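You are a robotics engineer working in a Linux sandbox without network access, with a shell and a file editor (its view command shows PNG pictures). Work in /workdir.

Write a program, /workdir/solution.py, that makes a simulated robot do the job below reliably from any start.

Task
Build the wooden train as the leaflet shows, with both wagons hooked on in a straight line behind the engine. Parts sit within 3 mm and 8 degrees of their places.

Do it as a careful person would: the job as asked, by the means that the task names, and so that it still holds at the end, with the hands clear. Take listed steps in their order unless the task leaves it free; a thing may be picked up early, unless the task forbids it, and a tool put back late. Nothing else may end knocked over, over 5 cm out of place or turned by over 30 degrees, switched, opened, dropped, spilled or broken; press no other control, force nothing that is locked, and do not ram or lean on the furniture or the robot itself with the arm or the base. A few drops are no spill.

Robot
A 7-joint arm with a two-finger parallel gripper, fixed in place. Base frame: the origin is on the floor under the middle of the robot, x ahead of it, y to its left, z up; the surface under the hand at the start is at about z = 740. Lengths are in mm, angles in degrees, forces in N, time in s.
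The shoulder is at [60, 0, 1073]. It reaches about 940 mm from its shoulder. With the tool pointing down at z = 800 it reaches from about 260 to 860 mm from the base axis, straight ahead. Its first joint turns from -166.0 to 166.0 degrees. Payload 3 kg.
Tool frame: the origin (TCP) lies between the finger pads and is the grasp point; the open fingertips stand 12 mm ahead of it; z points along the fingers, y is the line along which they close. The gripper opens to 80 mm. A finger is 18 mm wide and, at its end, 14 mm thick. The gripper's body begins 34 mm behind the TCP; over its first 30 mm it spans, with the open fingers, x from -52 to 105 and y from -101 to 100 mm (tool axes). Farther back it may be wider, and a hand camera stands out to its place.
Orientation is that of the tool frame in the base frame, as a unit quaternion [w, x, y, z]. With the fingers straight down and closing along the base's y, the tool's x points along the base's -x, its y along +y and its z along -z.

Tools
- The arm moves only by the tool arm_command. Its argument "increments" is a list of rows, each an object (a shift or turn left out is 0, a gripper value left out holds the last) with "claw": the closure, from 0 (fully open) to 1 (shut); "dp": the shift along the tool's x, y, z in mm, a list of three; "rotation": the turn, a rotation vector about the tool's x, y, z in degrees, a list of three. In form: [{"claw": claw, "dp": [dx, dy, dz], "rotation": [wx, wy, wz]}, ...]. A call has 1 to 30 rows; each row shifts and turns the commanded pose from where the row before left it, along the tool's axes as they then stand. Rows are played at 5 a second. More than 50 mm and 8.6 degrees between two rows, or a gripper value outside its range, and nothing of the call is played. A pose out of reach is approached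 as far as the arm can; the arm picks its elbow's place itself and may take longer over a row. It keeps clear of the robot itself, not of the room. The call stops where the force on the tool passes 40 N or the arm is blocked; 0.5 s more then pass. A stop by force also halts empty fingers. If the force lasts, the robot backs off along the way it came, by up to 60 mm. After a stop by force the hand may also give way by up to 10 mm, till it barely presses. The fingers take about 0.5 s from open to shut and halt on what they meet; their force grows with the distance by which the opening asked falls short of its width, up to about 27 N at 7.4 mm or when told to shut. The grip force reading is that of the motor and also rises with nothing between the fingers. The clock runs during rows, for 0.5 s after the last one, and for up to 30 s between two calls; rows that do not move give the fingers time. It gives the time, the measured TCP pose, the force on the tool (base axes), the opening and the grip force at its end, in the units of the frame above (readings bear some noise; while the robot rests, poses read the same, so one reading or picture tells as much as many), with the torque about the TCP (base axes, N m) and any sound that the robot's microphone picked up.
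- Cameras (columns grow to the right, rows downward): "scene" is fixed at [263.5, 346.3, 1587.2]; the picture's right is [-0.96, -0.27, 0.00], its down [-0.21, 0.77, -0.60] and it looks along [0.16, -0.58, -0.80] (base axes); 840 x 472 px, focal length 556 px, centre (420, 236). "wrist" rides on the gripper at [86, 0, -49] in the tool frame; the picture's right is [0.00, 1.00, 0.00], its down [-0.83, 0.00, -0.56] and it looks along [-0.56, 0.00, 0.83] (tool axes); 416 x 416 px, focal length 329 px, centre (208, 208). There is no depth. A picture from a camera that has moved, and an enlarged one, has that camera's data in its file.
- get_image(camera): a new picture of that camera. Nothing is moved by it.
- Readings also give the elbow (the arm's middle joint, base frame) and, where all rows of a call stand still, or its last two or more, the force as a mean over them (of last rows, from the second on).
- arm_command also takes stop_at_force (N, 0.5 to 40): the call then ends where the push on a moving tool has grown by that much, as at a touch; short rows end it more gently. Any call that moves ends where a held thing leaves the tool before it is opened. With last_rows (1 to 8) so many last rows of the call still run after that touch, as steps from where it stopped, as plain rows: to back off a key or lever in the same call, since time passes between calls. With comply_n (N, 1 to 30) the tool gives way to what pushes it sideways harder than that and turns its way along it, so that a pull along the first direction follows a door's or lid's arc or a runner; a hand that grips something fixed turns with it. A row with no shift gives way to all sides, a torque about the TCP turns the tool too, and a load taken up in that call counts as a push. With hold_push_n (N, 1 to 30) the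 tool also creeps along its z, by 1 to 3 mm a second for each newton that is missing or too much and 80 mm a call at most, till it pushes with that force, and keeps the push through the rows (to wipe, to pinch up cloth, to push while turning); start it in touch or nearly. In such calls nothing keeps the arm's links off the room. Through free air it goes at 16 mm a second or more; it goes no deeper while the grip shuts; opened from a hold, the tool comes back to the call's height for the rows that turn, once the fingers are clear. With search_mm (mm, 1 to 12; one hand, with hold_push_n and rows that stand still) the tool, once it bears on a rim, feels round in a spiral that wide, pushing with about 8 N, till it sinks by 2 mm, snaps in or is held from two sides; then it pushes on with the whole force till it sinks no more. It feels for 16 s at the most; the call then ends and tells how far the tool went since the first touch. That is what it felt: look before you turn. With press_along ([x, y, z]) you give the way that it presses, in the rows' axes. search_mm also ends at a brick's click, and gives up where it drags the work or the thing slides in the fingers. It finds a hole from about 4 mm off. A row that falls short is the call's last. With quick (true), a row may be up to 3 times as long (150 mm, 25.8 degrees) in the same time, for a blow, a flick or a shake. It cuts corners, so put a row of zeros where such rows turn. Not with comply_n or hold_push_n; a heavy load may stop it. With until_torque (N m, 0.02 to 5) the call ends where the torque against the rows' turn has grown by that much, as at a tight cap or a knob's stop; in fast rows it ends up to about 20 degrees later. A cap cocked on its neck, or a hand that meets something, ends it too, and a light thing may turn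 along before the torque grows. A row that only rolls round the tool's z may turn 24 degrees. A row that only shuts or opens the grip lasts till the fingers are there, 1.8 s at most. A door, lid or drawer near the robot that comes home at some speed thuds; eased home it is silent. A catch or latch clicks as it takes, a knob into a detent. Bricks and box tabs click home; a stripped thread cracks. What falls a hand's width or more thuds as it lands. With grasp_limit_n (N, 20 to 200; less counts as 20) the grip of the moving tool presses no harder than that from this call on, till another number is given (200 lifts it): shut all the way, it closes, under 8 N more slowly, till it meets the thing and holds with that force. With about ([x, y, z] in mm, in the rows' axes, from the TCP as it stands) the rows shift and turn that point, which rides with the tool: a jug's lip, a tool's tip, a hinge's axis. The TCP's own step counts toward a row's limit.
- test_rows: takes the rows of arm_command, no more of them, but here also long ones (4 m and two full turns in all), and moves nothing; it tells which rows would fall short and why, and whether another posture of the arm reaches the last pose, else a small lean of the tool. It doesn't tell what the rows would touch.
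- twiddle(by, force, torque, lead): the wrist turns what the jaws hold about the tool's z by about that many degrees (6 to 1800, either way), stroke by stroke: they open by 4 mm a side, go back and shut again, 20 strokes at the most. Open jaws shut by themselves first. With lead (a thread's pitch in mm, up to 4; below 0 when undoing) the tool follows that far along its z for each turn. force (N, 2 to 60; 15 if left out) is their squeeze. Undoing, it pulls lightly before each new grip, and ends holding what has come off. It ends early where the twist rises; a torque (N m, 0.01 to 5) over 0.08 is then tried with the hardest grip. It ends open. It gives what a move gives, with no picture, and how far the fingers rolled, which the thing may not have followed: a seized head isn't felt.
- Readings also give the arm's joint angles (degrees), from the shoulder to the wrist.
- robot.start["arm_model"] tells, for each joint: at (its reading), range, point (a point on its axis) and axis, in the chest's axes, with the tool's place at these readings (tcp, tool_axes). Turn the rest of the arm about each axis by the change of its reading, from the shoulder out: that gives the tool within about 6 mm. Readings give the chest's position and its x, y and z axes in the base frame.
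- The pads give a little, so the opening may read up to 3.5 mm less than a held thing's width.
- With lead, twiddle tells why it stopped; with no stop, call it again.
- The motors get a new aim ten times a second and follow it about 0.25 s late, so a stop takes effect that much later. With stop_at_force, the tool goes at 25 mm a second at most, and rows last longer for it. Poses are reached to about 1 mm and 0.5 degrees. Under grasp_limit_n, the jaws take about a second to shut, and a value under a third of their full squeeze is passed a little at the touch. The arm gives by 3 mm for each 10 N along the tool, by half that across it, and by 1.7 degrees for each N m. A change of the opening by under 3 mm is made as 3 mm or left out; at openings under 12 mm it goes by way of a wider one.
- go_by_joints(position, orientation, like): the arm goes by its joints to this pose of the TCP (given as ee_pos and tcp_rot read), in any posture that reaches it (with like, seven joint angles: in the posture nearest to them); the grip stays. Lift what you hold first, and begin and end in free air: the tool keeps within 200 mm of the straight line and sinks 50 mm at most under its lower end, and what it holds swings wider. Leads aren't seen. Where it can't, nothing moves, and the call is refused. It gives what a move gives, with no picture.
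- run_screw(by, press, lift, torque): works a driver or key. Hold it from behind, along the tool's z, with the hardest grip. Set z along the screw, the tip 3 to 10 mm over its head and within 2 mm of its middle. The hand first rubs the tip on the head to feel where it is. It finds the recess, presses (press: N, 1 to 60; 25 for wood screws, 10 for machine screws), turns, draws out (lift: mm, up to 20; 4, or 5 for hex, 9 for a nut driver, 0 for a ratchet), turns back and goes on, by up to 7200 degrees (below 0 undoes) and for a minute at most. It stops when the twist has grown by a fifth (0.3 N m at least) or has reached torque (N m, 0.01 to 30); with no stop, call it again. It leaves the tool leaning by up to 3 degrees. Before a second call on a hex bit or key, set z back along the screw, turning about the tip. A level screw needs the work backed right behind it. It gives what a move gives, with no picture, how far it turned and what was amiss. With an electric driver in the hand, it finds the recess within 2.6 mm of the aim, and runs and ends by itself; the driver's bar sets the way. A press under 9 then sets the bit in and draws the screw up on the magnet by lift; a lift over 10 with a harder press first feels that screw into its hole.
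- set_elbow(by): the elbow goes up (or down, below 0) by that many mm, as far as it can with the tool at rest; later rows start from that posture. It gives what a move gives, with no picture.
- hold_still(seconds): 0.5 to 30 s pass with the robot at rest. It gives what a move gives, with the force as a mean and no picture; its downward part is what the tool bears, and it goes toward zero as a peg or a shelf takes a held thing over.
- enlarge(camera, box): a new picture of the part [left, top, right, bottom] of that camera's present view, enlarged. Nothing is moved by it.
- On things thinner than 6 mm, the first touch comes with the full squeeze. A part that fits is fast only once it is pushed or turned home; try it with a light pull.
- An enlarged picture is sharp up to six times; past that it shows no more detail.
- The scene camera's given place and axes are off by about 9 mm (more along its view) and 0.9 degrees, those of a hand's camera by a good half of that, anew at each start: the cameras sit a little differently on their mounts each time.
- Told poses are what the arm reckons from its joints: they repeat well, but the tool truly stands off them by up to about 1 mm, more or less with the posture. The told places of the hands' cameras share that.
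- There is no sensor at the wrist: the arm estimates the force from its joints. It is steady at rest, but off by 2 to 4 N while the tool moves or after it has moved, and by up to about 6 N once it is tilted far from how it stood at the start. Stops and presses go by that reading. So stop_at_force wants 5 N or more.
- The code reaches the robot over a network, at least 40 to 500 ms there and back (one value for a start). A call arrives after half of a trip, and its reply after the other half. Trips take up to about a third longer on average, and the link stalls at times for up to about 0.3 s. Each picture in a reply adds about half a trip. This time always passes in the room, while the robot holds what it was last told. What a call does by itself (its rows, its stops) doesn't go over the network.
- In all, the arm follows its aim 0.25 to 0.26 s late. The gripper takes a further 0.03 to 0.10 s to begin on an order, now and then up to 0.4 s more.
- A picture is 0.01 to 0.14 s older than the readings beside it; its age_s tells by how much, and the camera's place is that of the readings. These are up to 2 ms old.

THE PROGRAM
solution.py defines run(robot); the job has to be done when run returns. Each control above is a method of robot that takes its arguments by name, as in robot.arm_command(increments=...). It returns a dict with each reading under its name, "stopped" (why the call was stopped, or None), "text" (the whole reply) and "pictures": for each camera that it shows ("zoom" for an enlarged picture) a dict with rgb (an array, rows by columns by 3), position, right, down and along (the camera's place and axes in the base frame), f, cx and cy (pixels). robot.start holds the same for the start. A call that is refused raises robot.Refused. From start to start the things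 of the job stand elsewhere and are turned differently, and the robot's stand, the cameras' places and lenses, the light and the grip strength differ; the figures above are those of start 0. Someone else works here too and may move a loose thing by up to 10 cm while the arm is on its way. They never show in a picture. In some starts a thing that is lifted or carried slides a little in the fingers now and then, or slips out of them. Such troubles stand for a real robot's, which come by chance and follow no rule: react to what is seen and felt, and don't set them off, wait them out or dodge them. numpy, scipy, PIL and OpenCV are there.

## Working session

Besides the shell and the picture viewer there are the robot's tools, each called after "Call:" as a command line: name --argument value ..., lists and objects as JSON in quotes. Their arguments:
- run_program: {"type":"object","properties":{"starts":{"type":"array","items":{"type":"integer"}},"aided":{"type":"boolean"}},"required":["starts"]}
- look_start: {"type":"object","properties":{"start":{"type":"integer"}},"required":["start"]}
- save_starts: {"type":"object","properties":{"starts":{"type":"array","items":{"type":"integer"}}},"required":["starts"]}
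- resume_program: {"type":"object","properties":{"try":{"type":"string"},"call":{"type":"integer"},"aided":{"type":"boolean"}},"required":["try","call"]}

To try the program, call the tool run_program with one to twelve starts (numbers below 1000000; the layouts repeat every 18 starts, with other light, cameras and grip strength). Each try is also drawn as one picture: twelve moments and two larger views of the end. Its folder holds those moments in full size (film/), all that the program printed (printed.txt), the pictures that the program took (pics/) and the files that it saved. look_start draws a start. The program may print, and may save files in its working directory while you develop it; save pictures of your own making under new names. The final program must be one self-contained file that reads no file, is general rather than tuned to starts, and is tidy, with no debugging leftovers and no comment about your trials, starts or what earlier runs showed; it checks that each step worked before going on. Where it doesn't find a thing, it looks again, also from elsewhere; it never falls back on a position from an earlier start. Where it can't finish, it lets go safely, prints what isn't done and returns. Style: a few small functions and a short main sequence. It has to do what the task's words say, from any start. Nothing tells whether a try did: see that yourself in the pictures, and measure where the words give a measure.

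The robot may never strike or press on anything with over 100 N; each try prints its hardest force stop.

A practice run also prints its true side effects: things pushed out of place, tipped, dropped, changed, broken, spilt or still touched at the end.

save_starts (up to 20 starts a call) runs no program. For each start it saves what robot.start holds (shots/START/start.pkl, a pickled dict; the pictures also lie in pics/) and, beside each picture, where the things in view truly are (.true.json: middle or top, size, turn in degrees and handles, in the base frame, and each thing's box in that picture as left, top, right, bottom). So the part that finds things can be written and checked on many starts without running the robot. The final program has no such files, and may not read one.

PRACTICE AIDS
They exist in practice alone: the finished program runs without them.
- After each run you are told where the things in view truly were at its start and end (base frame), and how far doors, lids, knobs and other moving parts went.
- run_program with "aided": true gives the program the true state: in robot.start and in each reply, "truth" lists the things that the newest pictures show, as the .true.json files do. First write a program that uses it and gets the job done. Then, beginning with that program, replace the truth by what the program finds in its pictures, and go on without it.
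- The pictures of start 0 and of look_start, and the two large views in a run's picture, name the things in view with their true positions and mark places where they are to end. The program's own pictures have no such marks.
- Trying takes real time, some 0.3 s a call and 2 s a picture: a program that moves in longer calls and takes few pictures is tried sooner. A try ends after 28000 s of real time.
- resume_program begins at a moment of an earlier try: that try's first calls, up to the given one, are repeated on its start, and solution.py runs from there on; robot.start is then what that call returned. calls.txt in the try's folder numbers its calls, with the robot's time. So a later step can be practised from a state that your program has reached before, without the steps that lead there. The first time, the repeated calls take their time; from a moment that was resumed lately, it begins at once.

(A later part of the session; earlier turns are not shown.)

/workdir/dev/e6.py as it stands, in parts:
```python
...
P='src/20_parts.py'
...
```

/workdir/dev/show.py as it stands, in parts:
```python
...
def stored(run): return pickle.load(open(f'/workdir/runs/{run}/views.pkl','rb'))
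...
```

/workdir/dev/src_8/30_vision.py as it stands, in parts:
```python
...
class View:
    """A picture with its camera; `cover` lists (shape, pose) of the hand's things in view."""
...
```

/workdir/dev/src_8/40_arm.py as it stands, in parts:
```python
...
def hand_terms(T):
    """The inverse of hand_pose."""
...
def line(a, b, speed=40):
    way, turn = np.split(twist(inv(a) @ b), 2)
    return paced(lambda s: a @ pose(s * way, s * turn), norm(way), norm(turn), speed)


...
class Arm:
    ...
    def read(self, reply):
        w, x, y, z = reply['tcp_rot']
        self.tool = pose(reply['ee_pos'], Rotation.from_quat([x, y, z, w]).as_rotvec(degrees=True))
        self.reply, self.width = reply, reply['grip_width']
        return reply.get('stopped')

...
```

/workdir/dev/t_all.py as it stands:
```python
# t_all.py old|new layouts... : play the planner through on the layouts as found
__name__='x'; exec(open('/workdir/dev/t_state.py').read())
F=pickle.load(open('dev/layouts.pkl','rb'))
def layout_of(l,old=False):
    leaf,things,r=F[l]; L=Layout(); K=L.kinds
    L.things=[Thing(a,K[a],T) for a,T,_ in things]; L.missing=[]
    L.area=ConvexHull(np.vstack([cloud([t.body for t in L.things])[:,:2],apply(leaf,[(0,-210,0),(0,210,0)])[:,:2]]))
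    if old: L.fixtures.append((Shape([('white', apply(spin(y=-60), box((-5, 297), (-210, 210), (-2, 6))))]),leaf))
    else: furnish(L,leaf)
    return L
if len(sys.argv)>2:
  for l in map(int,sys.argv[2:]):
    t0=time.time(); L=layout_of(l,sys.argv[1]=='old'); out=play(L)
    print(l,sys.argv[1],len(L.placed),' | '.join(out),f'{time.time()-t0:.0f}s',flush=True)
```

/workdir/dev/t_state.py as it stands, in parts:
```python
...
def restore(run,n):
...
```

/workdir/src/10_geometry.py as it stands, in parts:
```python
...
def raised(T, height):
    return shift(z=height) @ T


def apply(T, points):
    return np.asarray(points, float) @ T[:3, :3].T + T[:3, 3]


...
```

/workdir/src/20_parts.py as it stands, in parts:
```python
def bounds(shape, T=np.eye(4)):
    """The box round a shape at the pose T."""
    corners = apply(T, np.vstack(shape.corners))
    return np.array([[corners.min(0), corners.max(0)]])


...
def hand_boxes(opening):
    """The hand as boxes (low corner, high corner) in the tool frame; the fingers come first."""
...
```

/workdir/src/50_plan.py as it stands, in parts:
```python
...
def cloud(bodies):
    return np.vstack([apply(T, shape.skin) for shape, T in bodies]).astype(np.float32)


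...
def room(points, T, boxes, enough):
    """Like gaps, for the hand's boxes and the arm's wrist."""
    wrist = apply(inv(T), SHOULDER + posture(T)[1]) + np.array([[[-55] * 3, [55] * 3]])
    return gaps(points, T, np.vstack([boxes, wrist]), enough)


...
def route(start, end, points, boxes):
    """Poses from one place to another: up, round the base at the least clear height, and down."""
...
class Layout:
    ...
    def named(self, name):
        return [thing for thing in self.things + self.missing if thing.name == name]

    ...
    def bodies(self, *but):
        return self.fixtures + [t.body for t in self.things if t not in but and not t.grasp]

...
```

```bash
cd /workdir; ls -d */088* runs/088* 2>/dev/null; cat dev/l.sh; cat dev/tail.py; cat /tmp/t6.py; cat dev/t_state.py; cat dev/rb.sh
```

```text
runs/088_start100
runs/088_start100
runs/088_start101
runs/088_start101
runs/088_start102
runs/088_start102
runs/088_start103
runs/088_start103
runs/088_start104
runs/088_start104
runs/088_start105
runs/088_start105
#!/bin/sh
# l.sh RUN [from [to]] : condensed log
awk -v a=${2:-0} -v b=${3:-99999} '{n=substr($1,2)+0; if (n>=a && n<=b || substr($1,1,1)!="[") print}' /workdir/runs/$1/log.txt | sed 's/\.0\([],]\)/\1/g; s/-0\([],]\)/0/g; s/, /,/g; s/np.float64//g; s/  */ /g' | cut -c1-${W:-170}


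# ======== dev tail
import pickle as _pk, time as _tm, traceback as _tb, sys as _sys
_LOG=open('log.txt','w'); _H=[None]; _N=[0]; _CALLS=[0]; _STORE=[]
def _log(*a):
    h=_H[0]; _LOG.write(f"[{_CALLS[0]} t{h.arm.reply['t'] if h else 0:.0f}] "+' '.join(str(x) for x in a)+'\n'); _LOG.flush()
def _f(T,d=1): return np.round(twist(T),d).tolist()
def _wrap(owner,name,after=None,before=None):
    g=globals(); old=getattr(owner,name) if owner else g[name]
    def new(*a,**k):
        c=before(*a,**k) if before else None
        r=old(*a,**k)
        if after: after(r,c,*a,**k)
        return r
    setattr(owner,name,new) if owner else g.__setitem__(name,new)
class _Rob:
    def __init__(s,r): s.r=r; s.start=r.start; s.Refused=r.Refused; s.truth=None
    def __getattr__(s,n):
        f=getattr(s.r,n)
        def g(**k):
            _CALLS[0]+=1; r=f(**k)
            if 'truth' in r: s.truth=r['truth']
            if r.get('stopped') and 'as was asked' not in r['stopped']: _log('STOPPED',n,r['stopped'],r.get('force'),r.get('grip_width'))
            for l in r['text'].split('\n'):
                if 'sound' in l or 'heard' in l: _log('SOUND',l)
            return r
        return g
_fits=[]; _ovs=[]
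_wrap(None,'fit',lambda r,c,*a,**k:_fits.append(r))
_wrap(None,'overlap',lambda r,c,*a,**k:_ovs.append(r[0]))
_wrap(None,'find',lambda r,c,t,vs,*a,**k:_log('  find',t.name,len(vs),[(round(float(s),2),*np.round(T[:3,3]).astype(int).tolist(),round(heading(T)),t.kind.rest(T)) for s,T in r[:3]]))
_wrap(Layout,'lose',lambda r,c,l,t:_log('  LOST',t.name))
def _looked(v,c,h,*a):
    _N[0]+=1
    _STORE.append(dict(n=_N[0],call=_CALLS[0],rgb=cv2.imencode('.png',np.asarray(a[0]['rgb']))[1],cam={k:x for k,x in a[0].items() if k!='rgb'},width=a[1],done=len(h.layout.placed),
        things=[(t.name,t.pose,[(p.name,s) for p,s in t.load]) for t in h.layout.things],held=h.held and h.held.name,hold=h.hold if h.held else None,missing=[t.name for t in h.layout.missing],D=h.correction,tint=h.tint,mount=h.mount,fix=[T for _,T in h.layout.fixtures],truth=h.arm.robot.truth))
_wrap(Hand,'view',None,lambda h,*a:_looked(None,None,h,*a))
_wrap(Hand,'view',lambda v,c,h,*a:setattr(v,'n',_N[0]))
_wrap(Hand,'measure_hold',lambda r,c,h,v:_log(f'  hold v{_N[0]}',_f(inv(h.anchor)@h.hold),'SLID '+str(_f(inv(c)@h.anchor)) if c is not h.anchor else '',f'sup {max(f[1] for f in _fits):.2f}/{_fits[0][1]:.2f} n {len(_fits)} sh {_fits[0][2]:.2f} w {h.arm.width}' if _fits else 'hidden'),lambda h,v:(_fits.clear(),h.anchor)[1])
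_wrap(Hand,'locate',lambda r,c,h,t,vs:_log(f'  locate {t.name} v{[v.n for v in vs]}',_f(inv(c)@t.pose),'sup/ov',sorted({(round(float(f[1]),2),round(float(o),2)) for f,o in zip(_fits,_ovs)},key=lambda x:-sum(x))[:2],f'sh {_fits[0][2]:.2f}' if _fits else ''),lambda h,t,vs:(_fits.clear(),_ovs.clear(),t.pose)[2])
_wrap(Hand,'calibrate',lambda r,c,h,*a:_log('calibrated',len(r),_f(h.correction,2)))
_wrap(Hand,'survey',lambda r,c,h,*a:_log('surveyed',[(t.name,*np.round(t.pose[:2,3]).astype(int).tolist()) for t in h.layout.things]))
_wrap(None,'hooked',lambda r,c,*a:_log('  hooked',r,[round(float(f[1]),2) for f in _fits[-2:]]))
_wrap(Hand,'glimpse',lambda r,c,h,t,v:_log('  glimpse',t.name,v.n,_f(inv(c)@t.pose),round(float(_fits[-1][1]),2),round(_fits[-1][2],2)),lambda h,t,v:t.pose)
_wrap(Layout,'next_move',lambda r,c,l:r[0].grasp and _log('MOVE',l.todo[0],r[0].thing.name,'seat' if r[1] else 'PARK' if r[0].grasp.width else 'DRAG',f'cost {r[0].cost:.0f}','grip',np.round(r[0].grasp.tool[:3,3]).tolist(),round(r[0].grasp.width),f'p{r[0].grasp.play} a{r[0].grasp.aside:.0f}','from',hand_terms(r[0].start@r[0].grasp.tool).round().tolist(),'to',hand_terms(r[0].goal@r[0].grasp.tool).round().tolist()))
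_wrap(Arm,'move',lambda r,c,arm,T,*a,**k:_log('  move',_f(inv(c)@T),'err',_f(inv(T)@arm.tool),'F',arm.reply['force'],k.get('stop_at_force','')),lambda arm,*a,**k:arm.aim)
_wrap(None,'descend',lambda r,c,arm,T,d:_log('  descend',round(d,1),f'TOUCH {r:.1f}' if r>0.01 else '','fix',_f(inv(c)@T),'err',_f(inv(raised(T,-d))@arm.tool),'F',arm.reply['force']),lambda arm,*a:arm.aim)
_wrap(None,'nestle',lambda r,c,h,e,g,p:_log('  nestle',h.held.name,'err',_f(inv(h.arm.aim)@h.arm.tool),'F',h.arm.reply['force'],h.arm.reply.get('stopped') and 'STOP'))
_wrap(None,'lower',lambda r,c,h,m,g,*a:_log('  lowered',r<2.5,h.held.name,_f(inv(g())@h.held.pose)))
_prs=[]
_wrap(None,'at_home',lambda r,c,p,*a:r is not None and _prs.append(f'{p.name[:6]} {r:.2f}'))
_wrap(None,'whereabouts',lambda r,c,p,seat,*a:r is seat or (_TR.append(f'{p.name} {"gone" if r is None else "perched"}'),_log('ASTRAY',p.name,r is not None and _f(inv(seat)@r))))
_wrap(Hand,'in_order',lambda r,c,h,t,v:_log('  load',v.n,', '.join(_prs)),lambda *a:_prs.clear())
_wrap(Hand,'inspect',lambda r,c,h,t:_log('  inspected',_N[0],', '.join(_prs)),lambda *a:_prs.clear())
_wrap(None,'reconcile',lambda r,c,*a:_log('  reconcile',round(r[2],2)))
_wrap(None,'strangers',lambda r,c,*a:r and _log('  strangers',np.round(r).tolist()))
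_wrap(Hand,'inspect',lambda r,c,h,t:len(h.layout.placed)<16 or h.layout.unchecked or _log('FINAL',[_f(inv(a.pose@shift(154))@b.pose) for a,b in zip(*[[h.layout.named(n)[0] for n in ns] for ns in (('engine','goods wagon'),('goods wagon','milk wagon'))])]))
_wrap(Layout,'parking',lambda r,c,l,t,*a:r.thing and _log('  parking',r.thing.name,round(r.cost),_f(r.goal)))
_wrap(Hand,'close_in',lambda r,c,h,T:_log('  close',_f(inv(c)@T),'err',_f(inv(T)@h.arm.tool)),lambda h,T:h.arm.aim)
_wrap(Arm,'jaws',lambda r,c,arm,o,**k:_log('  jaws',o,arm.width,arm.reply['grip_force']))
_wrap(Hand,'travel',lambda r,c,h,T:_log('  travel',hand_terms(T).round().tolist(),'err',_f(inv(T)@h.arm.tool),'j',h.arm.reply['joint angles']))
_wrap(Hand,'__init__',lambda r,c,h,*a:_H.__setitem__(0,h))
_TR=[]
_wrap(Trouble,'__init__',lambda r,c,e,*a:(_TR.append(f'{len(_H[0].layout.placed)}:'+a[0][:50]),_log('TROUBLE',*a,f'v{_N[0]}',[round(float(f[1]),2) for f in _fits[-2:]],np.round(_ovs[-2:],2).tolist())))
_run=run
def run(robot):
    t=_tm.time(); c=_tm.process_time()
    try: _run(_Rob(robot))
    except Exception: _log(_tb.format_exc()); print('CRASH',_tb.format_exc()[-300:])
    _log('END',len(_H[0].layout.placed),f'real {_tm.time()-t:.0f} cpu {_tm.process_time()-c:.0f}'); print('done',len(_H[0].layout.placed),f'real {_tm.time()-t:.0f} cpu {_tm.process_time()-c:.0f}',_TR[:8])
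    _pk.dump(_STORE,open('views.pkl','wb'))
def _tru():
    tr={t['name']:t for t in _H[0].arm.robot.truth or []}
    return ' '.join(f"{k}{tr[n]['tilt'] if abs(tr[n]['centre'][2]-z)<2 else 'POP'}" for n,k,z in (('black chimney','c',818),('yellow steam dome','d',813)) if n in tr)
_Z=[]
_wrap(Arm,'enlargement',lambda r,c,arm,b:_Z.append(dict(call=_CALLS[0],rgb=cv2.imencode('.jpg',np.asarray(r['rgb']),[1,97])[1],cam={k:x for k,x in r.items() if k!='rgb'},tool=arm.tool,width=arm.width,truth=arm.robot.truth,D=_H[0].correction,E=_H[0].layout.named('engine')[0].pose)))
_wrap(Hand,'lean',lambda r,c,h,p,seat,b:_log(f'  lean z{len(_Z)} {p.name} {r[0]:.1f} d {apply(inv(seat)@r[1],(0,0,14))[1]:.2f} y {apply(inv(seat),h.arm.tool[:3,3])[1]:.1f} s {max(f[1] for f in _fits):.2f}',[round(-twist(inv(seat)@f[0])[3],1) for f in _fits],_tru()),lambda *a:_fits.clear())
_wrap(None,'nudge',lambda r,c,h,p,*a:(_log('NUDGE',p.name,r,_tru()),_TR.append(f'{p.name[0]}{"!" if r else "ok"}')))
_run2=run
def run(robot):
    _run2(robot); _pk.dump(_Z,open('zooms.pkl','wb')); print(_TR[8:],_tru())
import sys; A=sys.argv[1:]; sys.argv=sys.argv[:1]
exec(open('/workdir/dev/t_all.py').read())
S=stored('085_start98')
for call in map(int,A):
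    n=[e['n'] for e in S if e['call']>call][0]
    L=restore('085_start98',n); t0=time.time()
    print(call,n,L.todo[:1],[(t.name,twist(t.pose).round().tolist()) for t in L.things if t.kind.rest(t.pose)])
    T=hand_pose(6,599,771,60,-32,-54); print('old pose room',room(cloud(L.fixtures[1:2]),T,hand_boxes(35),50).round().min())
    try:
      for it in range(5):
        m,final=L.next_move(); t=m.thing
        if not m.grasp: print('no way'); break
        print('  ',t.name,final,round(m.cost),m.grasp.width,hand_terms(m.start@m.grasp.tool).round(),hand_terms(m.goal@m.grasp.tool).round(),f'{time.time()-t0:.0f}s',flush=True)
        t.pose=t.kind.grounded(m.goal)
        if final: break
    except Trouble as e: print(e)
# t_state.py RUN n : rebuild the layout at stored view n and plan
__name__='x'; exec(open('/workdir/dev/show.py').read()); exec(open('/workdir/dev/t_plan.py').read())
def restore(run,n):
    S=stored(run); e=S[n-1 if n>0 else n]; L=Layout(); K=L.kinds; L.things=[]; L.missing=[]
    first=next(s for s in S if len(s['things'])>=16 or s is e)
    for name,T,load in e['things']:
        t=Thing(name,K[name],T); L.things.append(t)
        if load:
            t.bear([(Thing(p,K[p],T@s),s) for p,s in load])
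            for p,s in t.load:
                i=next(i for i,st in enumerate(STEPS) if st[0]==p.name and norm(s[:3,3]-st[2])<1); L.placed[i]=p; p.loose=False
    for i,nm in ((5,'goods wagon'),(11,'milk wagon')):
        if L.named(nm) and not L.named(STEPS[i][1])[0].loose and norm(L.seat(i)[:2,3]-L.named(nm)[0].pose[:2,3])<10: L.placed[i]=L.named(nm)[0]; L.named(nm)[0].loose=False
    furnish(L,e['fix'][-1],first['things'])
    L.area=ConvexHull(np.vstack([cloud([(K[a].shape,T) for a,T,_ in first['things']])[:,:2],apply(e['fix'][-1],[(0,-210,0),(0,210,0)])[:,:2]]))
    return L
#!/bin/sh
# rb.sh RUN:CALL,RUN:CALL [short]
cd /workdir; (cat src/*.py dev/tail.py; echo "RUNS,SHORT='$1','$2'"; cat dev/resume_tail.py) > solution.py; python3 -m py_compile solution.py
```

```bash
cd /workdir; cat src/40_arm.py src/25_steps.py; cat dev/m.py
```

```text
# ---------------------------------------------------------------- the arm

FLANGE, LINK = 207.0, 88.0  # from the TCP back to the last joint, and from there to the wrist
ROW = 49.5, 8.5  # the most that one row may shift and turn
LEEWAY = 3.0  # how far a move under way may pass the limits that a plan has to keep


def polar(point):
    """Azimuth and distance of a point about the arm's first joint."""
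    x, y = point[:2] - SHOULDER[:2]
    return np.degrees(np.arctan2(y, x)), np.hypot(x, y)


def hand_pose(azimuth, radius, z, roll=0.0, lean_out=0.0, lean_aside=0.0):
    """A tool pose in polar terms. At roll 0 the camera is on the side of the base."""
    leaning = pose((radius, 0, z), (lean_aside, -lean_out, 0))
    return shift(*SHOULDER[:2]) @ spin(z=azimuth) @ leaning @ spin(z=roll) @ spin(y=180)


def hand_terms(T):
    """The inverse of hand_pose."""
    azimuth, radius = polar(T[:3, 3])
    local = spin(z=-azimuth) @ T @ spin(y=180)
    axis = np.cross((0, 0, 1), local[:3, 2])
    lean = unit(axis) * np.degrees(np.arctan2(norm(axis), local[2, 2]))
    roll = wrap(heading(spin(*-lean) @ local) - 45) + 45
    return np.array([azimuth, radius, T[2, 3], roll, -lean[1], lean[0]])


def posture(T):
    """Joint angles with the elbow on top, and the wrist's place as seen from the shoulder."""
    x, y, z = T[:3, :3].T
    flange = wrist = T[:3, 3] - FLANGE * z - SHOULDER
    upper, lower = 326.6, 392.8
    for _ in range(4):
        span, out = norm(wrist), unit(wrist * (1, 1, 0))
        rise = np.arcsin(wrist[2] / span)
        beta, gamma = (np.arccos(np.clip((a * a + span ** 2 - b * b) / (2 * a * span), -1, 1))
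                       for a, b in ((upper, lower), (lower, upper)))
        pitch = rise - gamma - np.radians(12.1)
        forearm = np.cos(pitch) * out + np.sin(pitch) * UP
        under, left = np.sin(pitch) * out - np.cos(pitch) * UP, np.array([-out[1], out[0], 0])
        way = -1 if z @ under < -abs(z @ left) else 1
        swivel = np.arctan2(way * z @ left, max(way * z @ under, 0.2 - abs(z @ left)))
        hinge = np.cos(swivel) * left - np.sin(swivel) * under
        turn = np.arctan2(-hinge @ x, hinge @ y)
        wrist = flange + LINK * (np.cos(turn) * x + np.sin(turn) * y)
    joints = np.degrees([np.arctan2(wrist[1], wrist[0]), -rise - beta, 0, beta + gamma, swivel,
                         way * np.arccos(forearm @ z), -turn]) + (0, 75.4, 0, 26.7, 0, 0, 0)
    joints[6] = wrap(joints[6] + 45) - 45
    return joints, wrist


def strain(T, leeway=0.0):
    """0 for an easy pose, rising toward the arm's limits, infinite beyond them."""
    joints, wrist = posture(T)
    span, roll, swivel = norm(wrist), abs(joints[6] + 45), abs(joints[4])
    if max(span - 718, joints[3] - 169, (swivel - 85) / 5, -20 - joints[5], roll - 158,
           (between(T[:3, 2], -UP) - 63.5) / 2) > leeway:
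        return np.inf
    return sum(max(0, excess) for excess in (span - 685, joints[3] - 160, (swivel - 45) / 2,
                                             -joints[5], (roll - 120) / 5))


def paced(route, length, angle, speed):
    """Poses of route(0..1), one a row, with a soft start and end; speed is in mm a row."""
    rows = max(length / speed, angle / min(7.5, speed / 3), 1)
    start = np.arange(1, int(min(2, rows / 2)) + 1)
    steps = np.r_[start, np.full(int(np.ceil(rows)) - len(start), len(start) + 1), start[::-1]]
    return [route(s) for s in np.cumsum(steps) / steps.sum()]


def line(a, b, speed=40):
    way, turn = np.split(twist(inv(a) @ b), 2)
    return paced(lambda s: a @ pose(s * way, s * turn), norm(way), norm(turn), speed)


def arc(a, b, speed=40):
    """Like line, but round the base, so that the wrist's roll stays within its range."""
    start, end = hand_terms(a), hand_terms(b)
    for terms, last_joint in ((start, posture(a)[0][6]), (end, posture(b)[0][6])):
        terms[3] = wrap(terms[3] + last_joint) - last_joint
    step = end - start
    length = norm([np.radians(step[0]) * max(start[1], start[1] + step[1]), step[1], step[2]])
    angle = norm([abs(step[0] + step[3]) + 0.3 * abs(step[0]), *step[4:]])
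    return paced(lambda s: hand_pose(*(start + s * step)), length, 1.1 * angle, speed)


class Arm:
    """The robot's controls, in terms of tool poses; `aim` is the commanded pose."""

    def __init__(self, robot):
        self.robot, self.opening, self.adrift = robot, 80.0, False
        self.read(robot.start)
        self.aim = self.tool

    def read(self, reply):
        w, x, y, z = reply['tcp_rot']
        self.tool = pose(reply['ee_pos'], Rotation.from_quat([x, y, z, w]).as_rotvec(degrees=True))
        self.reply, self.width = reply, reply['grip_width']
        return reply.get('stopped')

    def follow(self, poses, rest=0, **options):
        """Play the poses; returns why the arm stopped early, if it did."""
        poses = [T for a, b in zip([self.aim] + poses, poses)
                 for T in ([b] if np.all(np.less(differ(a, b), ROW)) else line(a, b))]
        pairs = list(zip([self.aim] + poses, poses))
        steps = [twist(inv(a) @ b) for a, b in pairs]
        rows = [{'dp': s[:3].tolist(), 'rotation': s[3:].tolist()} for s in steps] + [{}] * rest
        self.aim = poses[-1]
        for chunk in np.array_split(rows, -(-len(rows) // 30)):
            stopped = self.read(self.robot.arm_command(increments=list(chunk), **options))
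            if stopped:
                way = [T for a, b in pairs for T in line(a, b, 0.3)]
                self.aim, self.adrift = min(way, key=lambda T: sum(differ(T, self.tool))), True
                return stopped
        return None

    def catch_up(self, T):
        """Reckon from the pose T at which the tool rests, if that is not where it was sent."""
        if differ(self.aim, T)[0] > 1.6:
            self.aim, self.adrift = T, True

    def move(self, T, speed=40, rest=0, **options):
        return self.follow(line(self.aim, T, speed), rest, **options)

    def rub(self, way, force):
        """Go that way in touch with something, and keep pressing on it."""
        poses = [self.aim] * 3 + line(self.aim, shift(*way) @ self.aim, 4)
        stopped = self.follow(poses, hold_push_n=force)
        self.aim, self.adrift = self.tool, True
        return stopped

    def jump(self, T):
        """Go to a pose in free air by the joints, ending with the elbow on top."""
        x, y, z, w = Rotation.from_matrix(T[:3, :3]).as_quat().tolist()
        try:
            stopped = self.read(self.robot.go_by_joints(
                position=T[:3, 3].tolist(), orientation=[w, x, y, z], like=posture(T)[0].tolist()))
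        except self.robot.Refused:
            return self.follow(arc(self.aim, T), rest=1)
        self.aim, self.adrift = self.tool if stopped else T, bool(stopped)
        return stopped

    def jaws(self, opening):
        self.opening = float(np.clip(opening, 0, 80))
        if self.read(self.robot.arm_command(increments=[{'claw': 1 - self.opening / 80}])):
            self.aim, self.adrift = self.tool, True

    def picture(self):
        return self.robot.get_image(camera='wrist')['pictures']['wrist']

    def enlargement(self, box):
        return self.robot.enlarge(camera='wrist', box=box)['pictures']['zoom']


# The leaflet's steps: part, the vehicle that takes it, its seat there, and how far it slides on.
STEPS = (
    ('boiler', 'engine', (-19.5, 0, 30), 20.3),
    ('cab', 'engine', (37, 0, 30), 53.2),
    ('roof', 'engine', (37, 0, 74), 9.2),
    ('chimney', 'engine', (-36.5, 0, 56), 14),
    ('dome', 'engine', (-2.5, 0, 56), 14),
    ('goods wagon', 'engine', (154, 0, 0), 14.5),
    ('orange block', 'goods wagon', (-18.5, 0, 30), 55),
    ('white ring', 'goods wagon', (37, 0, 30), 55),
    ('yellow ring', 'goods wagon', (-37, 0, 52), 33),
    ('teal block', 'goods wagon', (18.5, 0, 52), 33),
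    ('plank', 'goods wagon', (0, 0, 74), 11),
    ('milk wagon', 'goods wagon', (154, 0, 0), 14.5),
    ('churn', 'milk wagon', (-37, 0, 30), 12),
    ('churn', 'milk wagon', (0, 0, 30), 12),
    ('churn', 'milk wagon', (37, 0, 30), 12),
    ('lamp', 'milk wagon', (77, 0, 18.5), 18),
)

# The parts that rock on the round boiler: the height at which a finger pushes them upright, and
# the lean at which the push ends.
ROCKERS = {'dome': (32, 6.0), 'chimney': (48, -2.0)}
__name__='x'; exec(open('/workdir/dev/show.py').read())
ims=[]
for a in sys.argv[1:]:
    run,ns=a.split(':'); S=stored(run)
    for b in ns.split(','):
        n=int(b.rstrip('rcb')); v,B,H,e=rebuild(S,n,after=b[-1]!='b'); k=float(os.environ.get('K',1))
        im=cv2.resize(show_colours(v),None,fx=k,fy=k) if b[-1]=='c' else overlay(v,[] if b[-1]=='r' else B+([H] if H else []),k)
        cv2.putText(im,run[-2:]+':'+b,(4,18),0,0.6,(0,255,255),2); ims.append(im)
montage(ims,min(len(ims),int(os.environ.get('C',4))),'/workdir/dev/a.png')
```

```bash
cd /workdir; W=200 dev/l.sh 088_start105 183 235; sed -n 195,206p runs/088_start105/calls.txt | cut -c1-250
```

```text
[183 t384] find lamp 3 [(0.97,482,302,740,1,0),(0.96,482,302,774,19,2),(0.96,482,302,774,-161,2)]
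[184 t390] travel [36,508,866,0 -5,0] err [0,0,-0.3,0.1,-0.1,0] j [35,14.8,0.6,132.3,-0.5,37.9,0.4]
[186 t395] travel [34,519,866,91,0,-5] err [-0.2,-0.6,-0.3,-0.1,-0.2,-0.1] j [26.4,15.1,8.3,133.3,-13,32.4,-80.2]
[188 t402] travel [37,517,866,-81,-1,5] err [-0.1,0.7,-0.9,0.1,0,0.3] j [46.6,15.1,-10.2,133,13.7,33.7,69.9]
[189 t402] find lamp 3 [(0.99,482,302,740,-2,0),(0.97,482,302,774,179,2),(0.97,481,302,774,20,2)]
[189 t402] MOVE 5 goods wagon seat cost 0 grip [0,0,60] 10 p13 a0 from [13,719,800,100,0 0] to [36,583,800,115,0 0
[190 t405] jaws 23.0 23.2 0.0
[191 t412] travel [13,719,904,100,0 0] err [0 0,-0.4,-0.2,0.1,0 j [8.8,40.6,5.7,83.8,-4.7,56,-97.7]
[192 t412] locate goods wagon v[78] [-0.3,-1.4,1.1,-0.1,0,0.1] sup/ov [(0.86,0.89)] sh 0.96
[193 t414] close [-0.2,1.3,53.9,-0.1,0 -0.1] err [0.1,-0.4,-0.3,-0.1,0.1,0.1]
[194 t414] locate goods wagon v[78,79] [0.1,0.1,-0.2,0 0 0] sup/ov [(0.81,0.9),(0.74,0.89)] sh 0.97
[195 t420] descend 49.0 fix [0.1,-0.2,0.2,0 0,0 err [0.1,-0.3,-0.1,-0.1,0.1,0.1] F [1.1,-1.7,1.1]
[196 t421] jaws 0 10.0 36.2
[197 t423] move [0 0,-45,0,0,0] err [0.7,0 0.1,-0.1,0.1,0.2] F [-0.1,-0.4,-2.1] 
[198 t423] hold v80 [0.1,0.1,-0.4,-0.3,-0.1,-0.1] sup 0.88/0.88 n 1 sh 0.67 w 10.0
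[199 t428] travel [51,620,886,101,0,0 err [0 -0.1,0.6,0.1,0.1,0.1] j [31,27.5,20.5,111.7,-14,43,-91.5]
[200 t428] hold v81 [0,0.1,0 -0.2,0.2,-0.1] sup 0.84/0.84 n 1 sh 0.67 w 10.0
[200 t428] locate engine v[81] [0.1,-0.4,-0.2,0.1,-0.1,0.1] sup/ov [(0.66,0.86),(0.35,0.75)] sh 0.57
[201 t431] close [129.7,80.3,65.4,0 0.3,-0.1] err [0.8,0.7,0.9,0.2,0.1,-0.2]
[202 t431] hold v82 [0,0.1,0 -0.2,0.2,-0.1] sup 0.29/0.11 n 190 sh 0.67 w 9.9
[202 t431] glimpse engine 82 [0,0,0,0 0,0 0.0 0.0
[202 t431] TROUBLE the goods wagon has slid too far in the fingers v82 [0.09,0] [0.46,0.51]
[203 t441] move [0.6,-0.2,-90.6,0 0,0 err [-0.3,0.6,0.6,0.2,0.1,-0.2] F [1.2,-0.4,-1] 
[204 t448] travel [24,661,1101,12,-15,-3] err [0.1,0.1,0.5,0.1,0.1,-0.4] j [21.5,31.8,5.8,66.9,-5.5,96.4,-9.8]
[205 t448] hold v83 [0,0.1,0 -0.2,0.2,-0.1] sup 0.29/0.14 n 190 sh 0.67 w 9.9
[206 t458] travel [21,506,1094,-54,-12,16] err [-0.2,-0.5,0.6,0,0.1,-0.3] j [16,-0.4,-0.9,114.3,15.2,80,44]
[207 t458] hold v84 [0,0.1,0 -0.2,0.2,-0.1] sup 0.28/0.11 n 190 sh 0.67 w 9.9
[208 t469] travel [22,568,1105,14,0,0] err [0.4,-0.5,0.3,0.1,-0.2,0.2] j [19.1,1.9,3.3,111.3,-0.1,66.6,-13.6]
[209 t469] hold v85 [0,0.1,0 -0.2,0.2,-0.1] sup 0.27/0.14 n 190 sh 0.67 w 9.9
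[209 t469] TROUBLE no place to put the goods wagon down v85 [0.85,1] [0.9,0.9]
[210 t477] travel [10,646,1101,12,-15,-3] err [0.3,-0.7,0.6,0.2,0,0.1] j [15.3,27.9,-5.7,73.1,-0.7,93.8,-12.3]
[211 t477] hold v86 [0,0.1,0 -0.2,0.2,-0.1] sup 0.28/0.10 n 190 sh 0.67 w 9.9
[212 t489] travel [26,729,1094,67,-8,-18] err [0.1,-0.3,0.7,0,0.1,-0.1] j [29.2,46.9,3.8,44.6,-20.4,98.3,-61.7]
[213 t489] hold v87 [0,0.1,0 -0.2,0.2,-0.1] sup 0.30/0.14 n 190 sh 0.67 w 9.9
[214 t501] travel [6,491,1094,-54,-12,16] err [-0.5,0,0.4,-0.1,0 -0.1] j [11.8,-2.8,-11,117.2,14.5,79.4,44]
[215 t501] hold v88 [0,0.1,0 -0.2,0.2,-0.1] sup 0.31/0.15 n 190 sh 0.67 w 9.9
[215 t501] LOST orange block
[215 t501] find orange block 3 []
195 419.6 s arm_command
196 420.8 s arm_command
197 422.6 s arm_command
198 422.9 s get_image
199 427.6 s arm_command
200 427.9 s get_image
201 431.4 s arm_command
202 431.7 s get_image
203 441.0 s arm_command
204 447.5 s arm_command
205 447.8 s get_image
206 457.7 s arm_command
```

```bash
cd /workdir; K=1 C=4 timeout 200 python3 dev/m.py 088_start105:79r,80r,81r,82r,83r,84,85,86; ls -la dev/a.png
```

```text
-rw-r--r-- 1 agent agent 1621393 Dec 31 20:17 dev/a.png
```

View /workdir/dev/a.png

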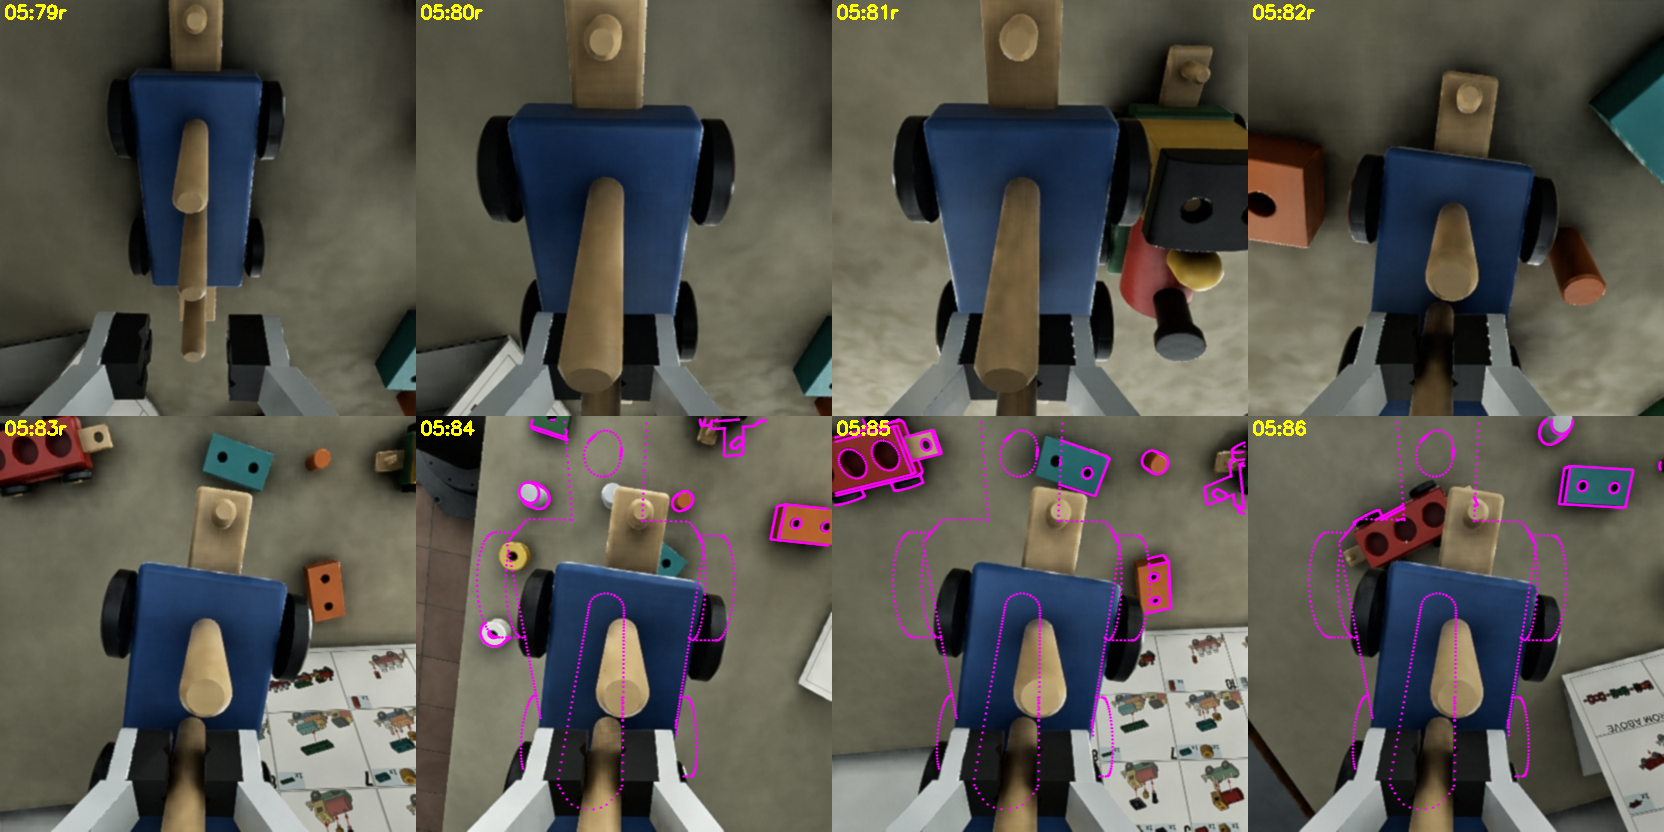

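```bash
cd /workdir; cat dev/show.py; cat dev/t_plan.py | head -40; cat > /tmp/t7.py <<'E'
import sys; sys.argv=sys.argv[:1]
exec(open('/workdir/dev/t_state.py').read())
run='088_start105'; S=stored(run)
L=restore(run,82); e=S[81]; e0=S[80]
def tool(e):
    return View(dict(e['cam'],rgb=cv2.imdecode(e['rgb'],1))).told@inv(e['mount'])
a,T=tool(e0),tool(e)
w=L.named('goods wagon')[0]
boxes=np.vstack([hand_boxes(10),bounds(w.shape,e['hold'])])
pts=cloud(L.bodies(w))
level=raised(T,a[2,3]-T[2,3])
for nm,way in (('direct',line(a,T,25)),('level',line(a,level)+line(level,T,25))):
    print(nm,[round(room(pts,P,boxes,25).min()) for P in way])
    print('   true',[round(cKDTree(pts).query(apply(P@e['hold'],w.shape.skin))[0].min()) for P in way])
w=route(a,T,pts,boxes); print([hand_terms(P).round()[:3].tolist() for P in w])
E
timeout 300 python3 /tmp/t7.py
```

```text
# show.py RUN n1 n2 ... : overlays of stored views (model as it was at the NEXT stored view)
exec(open('/workdir/dev/load.py').read())
K=catalogue(); LEAF=leaflet()
def stored(run): return pickle.load(open(f'/workdir/runs/{run}/views.pkl','rb'))
def rebuild(S,n,after=True):
    e=S[n-1]; nx=S[min(n,len(S)-1)] if after else e
    v=View(dict(e['cam'],rgb=cv2.imdecode(e['rgb'],-1)),nx['D'],tint=nx['tint']); v.tool=v.told@inv(e['mount']); v.cover=[(hand_shape(round(e['width'])),v.tool)]
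    B=[]
    for name,T,load in nx['things']:
        if name==e['held'] and (name!='churn' or norm(T[:3,3]-v.tool[:3,3])<120): continue
        B+=[(K[name].shape,T)]+[(K[p].shape,T@s) for p,s in load]
    H=(K[e['held']].shape,v.tool@(nx['hold'] if nx['held']==e['held'] else e['hold'])) if e['held'] else None
    return v,B,H,e
if __name__=="__main__" and len(sys.argv)>2:
    S=stored(sys.argv[1]); ims=[]; k=float(os.environ.get('K',1))
    for a in sys.argv[2:]:
        n=int(a.rstrip('rc')); v,B,H,e=rebuild(S,n)
        im=cv2.resize(show_colours(v),None,fx=k,fy=k) if a[-1]=='c' else overlay(v,[] if a[-1]=='r' else B+([H] if H else []),k)
        cv2.putText(im,a,(4,18),0,0.6,(0,255,255),2); ims.append(im)
    montage(ims,min(len(ims),int(os.environ.get('C',4))),'/workdir/dev/a.png')
exec(open('/workdir/dev/load.py').read())
LEAF=leaflet()
def furnish(L,leaf,things=()):
    L.fixtures[1:]=background(leaf); sp,w=L.fixtures[1]
    L.fixtures[1]=sp,w@shift(max(0,max((inv(w)@T)[0,3]+130 for T in [t.pose for t in L.things]+[x[1] for x in things])))
def make(n):
    L=Layout(); K=L.kinds
    F=pickle.load(open(f'dev/found{n}.pkl','rb'))
    truth=json.load(open(f'shots/{n}/pics/000_scene.true.json'))['things']
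    L.things=[Thing(NAMES[t['name']],K[NAMES[t['name']]],true_pose(t)) for t in truth if t['name'] in NAMES]+[Thing('lamp',K['lamp'],F[-1]),Thing('spare plank',K['spare plank'],F[-11])]
    L.area=ConvexHull(np.vstack([cloud([t.body for t in L.things])[:,:2],apply(F[0],[(0,-210,0),(0,210,0)])[:,:2]]))
    furnish(L,F[0]); L.missing=[]
    return L
def lean(T): return np.degrees(np.arccos(np.clip(-T[2,2],-1,1)))
def play(L,until=16,verbose=False):
    out=[]
    try:
      for it in range(30 if not verbose else 6):
        if not L.todo or L.todo[0]>=until: break
        m,final=L.next_move(); t=m.thing
        if not m.grasp: raise Trouble('no way '+t.name)
        pts=cloud(L.bodies(t)); A,B=raised(m.start@m.grasp.tool,45),raised(m.goal@m.grasp.tool,60); bx=np.vstack([m.grasp.boxes,bounds(t.shape,inv(m.grasp.tool))])
        for k,(p,q,b) in enumerate(((hand_pose(polar(A[:3,3])[0],500,950),raised(A,40),m.grasp.boxes),(A,B,bx))):
            try: route(p,q,pts,b)
            except NoWay: out.append(f'NOROUTE{k} {t.name}')
        a,b=lean(m.start@m.grasp.tool),lean(m.goal@m.grasp.tool)
        if not final: out.append(f'{"PARK" if m.grasp.width else "PUSH"} {t.name} {m.cost:.0f} t{a:.0f}/{b:.0f} r{t.kind.rest(m.goal)} l{180-lean(m.goal):.0f}')
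        elif m.cost>35 or max(a,b)>1 or verbose: out.append(f'{t.name} {m.cost:.0f} t{a:.0f}/{b:.0f}')
        t.pose=t.kind.grounded(m.goal)
        if final:
            c=L.named(STEPS[L.todo[0]][1])[0]; L.attach(L.todo[0],t,c)
    except Trouble as e: out.append(f'TROUBLE {e}')
    return out
if __name__=='__main__':
  for n in map(int,sys.argv[1:]):
    t0=time.time(); L=make(n); out=play(L)
    print(n,len(L.placed),' | '.join(out),f'{time.time()-t0:.0f}s',flush=True)
direct [14, 6, -5, -17, -29, -29, -10, -14, -13]
   true [15, 7, 0, 0, 0, 0, 1, 6, 5]
level [8, -2, -5, -5, 9, 9, 9, -7, -13]
   true [10, 1, 0, 18, 20, 11, 9, 12, 5]
[[51.0, 619.0, 915.0], [51.0, 619.0, 945.0], [49.0, 615.0, 945.0], [45.0, 605.0, 945.0], [42.0, 596.0, 945.0], [38.0, 587.0, 945.0], [36.0, 582.0, 945.0], [36.0, 582.0, 930.0], [36.0, 582.0, 898.0], [36.0, 582.0, 867.0], [36.0, 582.0, 836.0], [36.0, 582.0, 820.0]]
```

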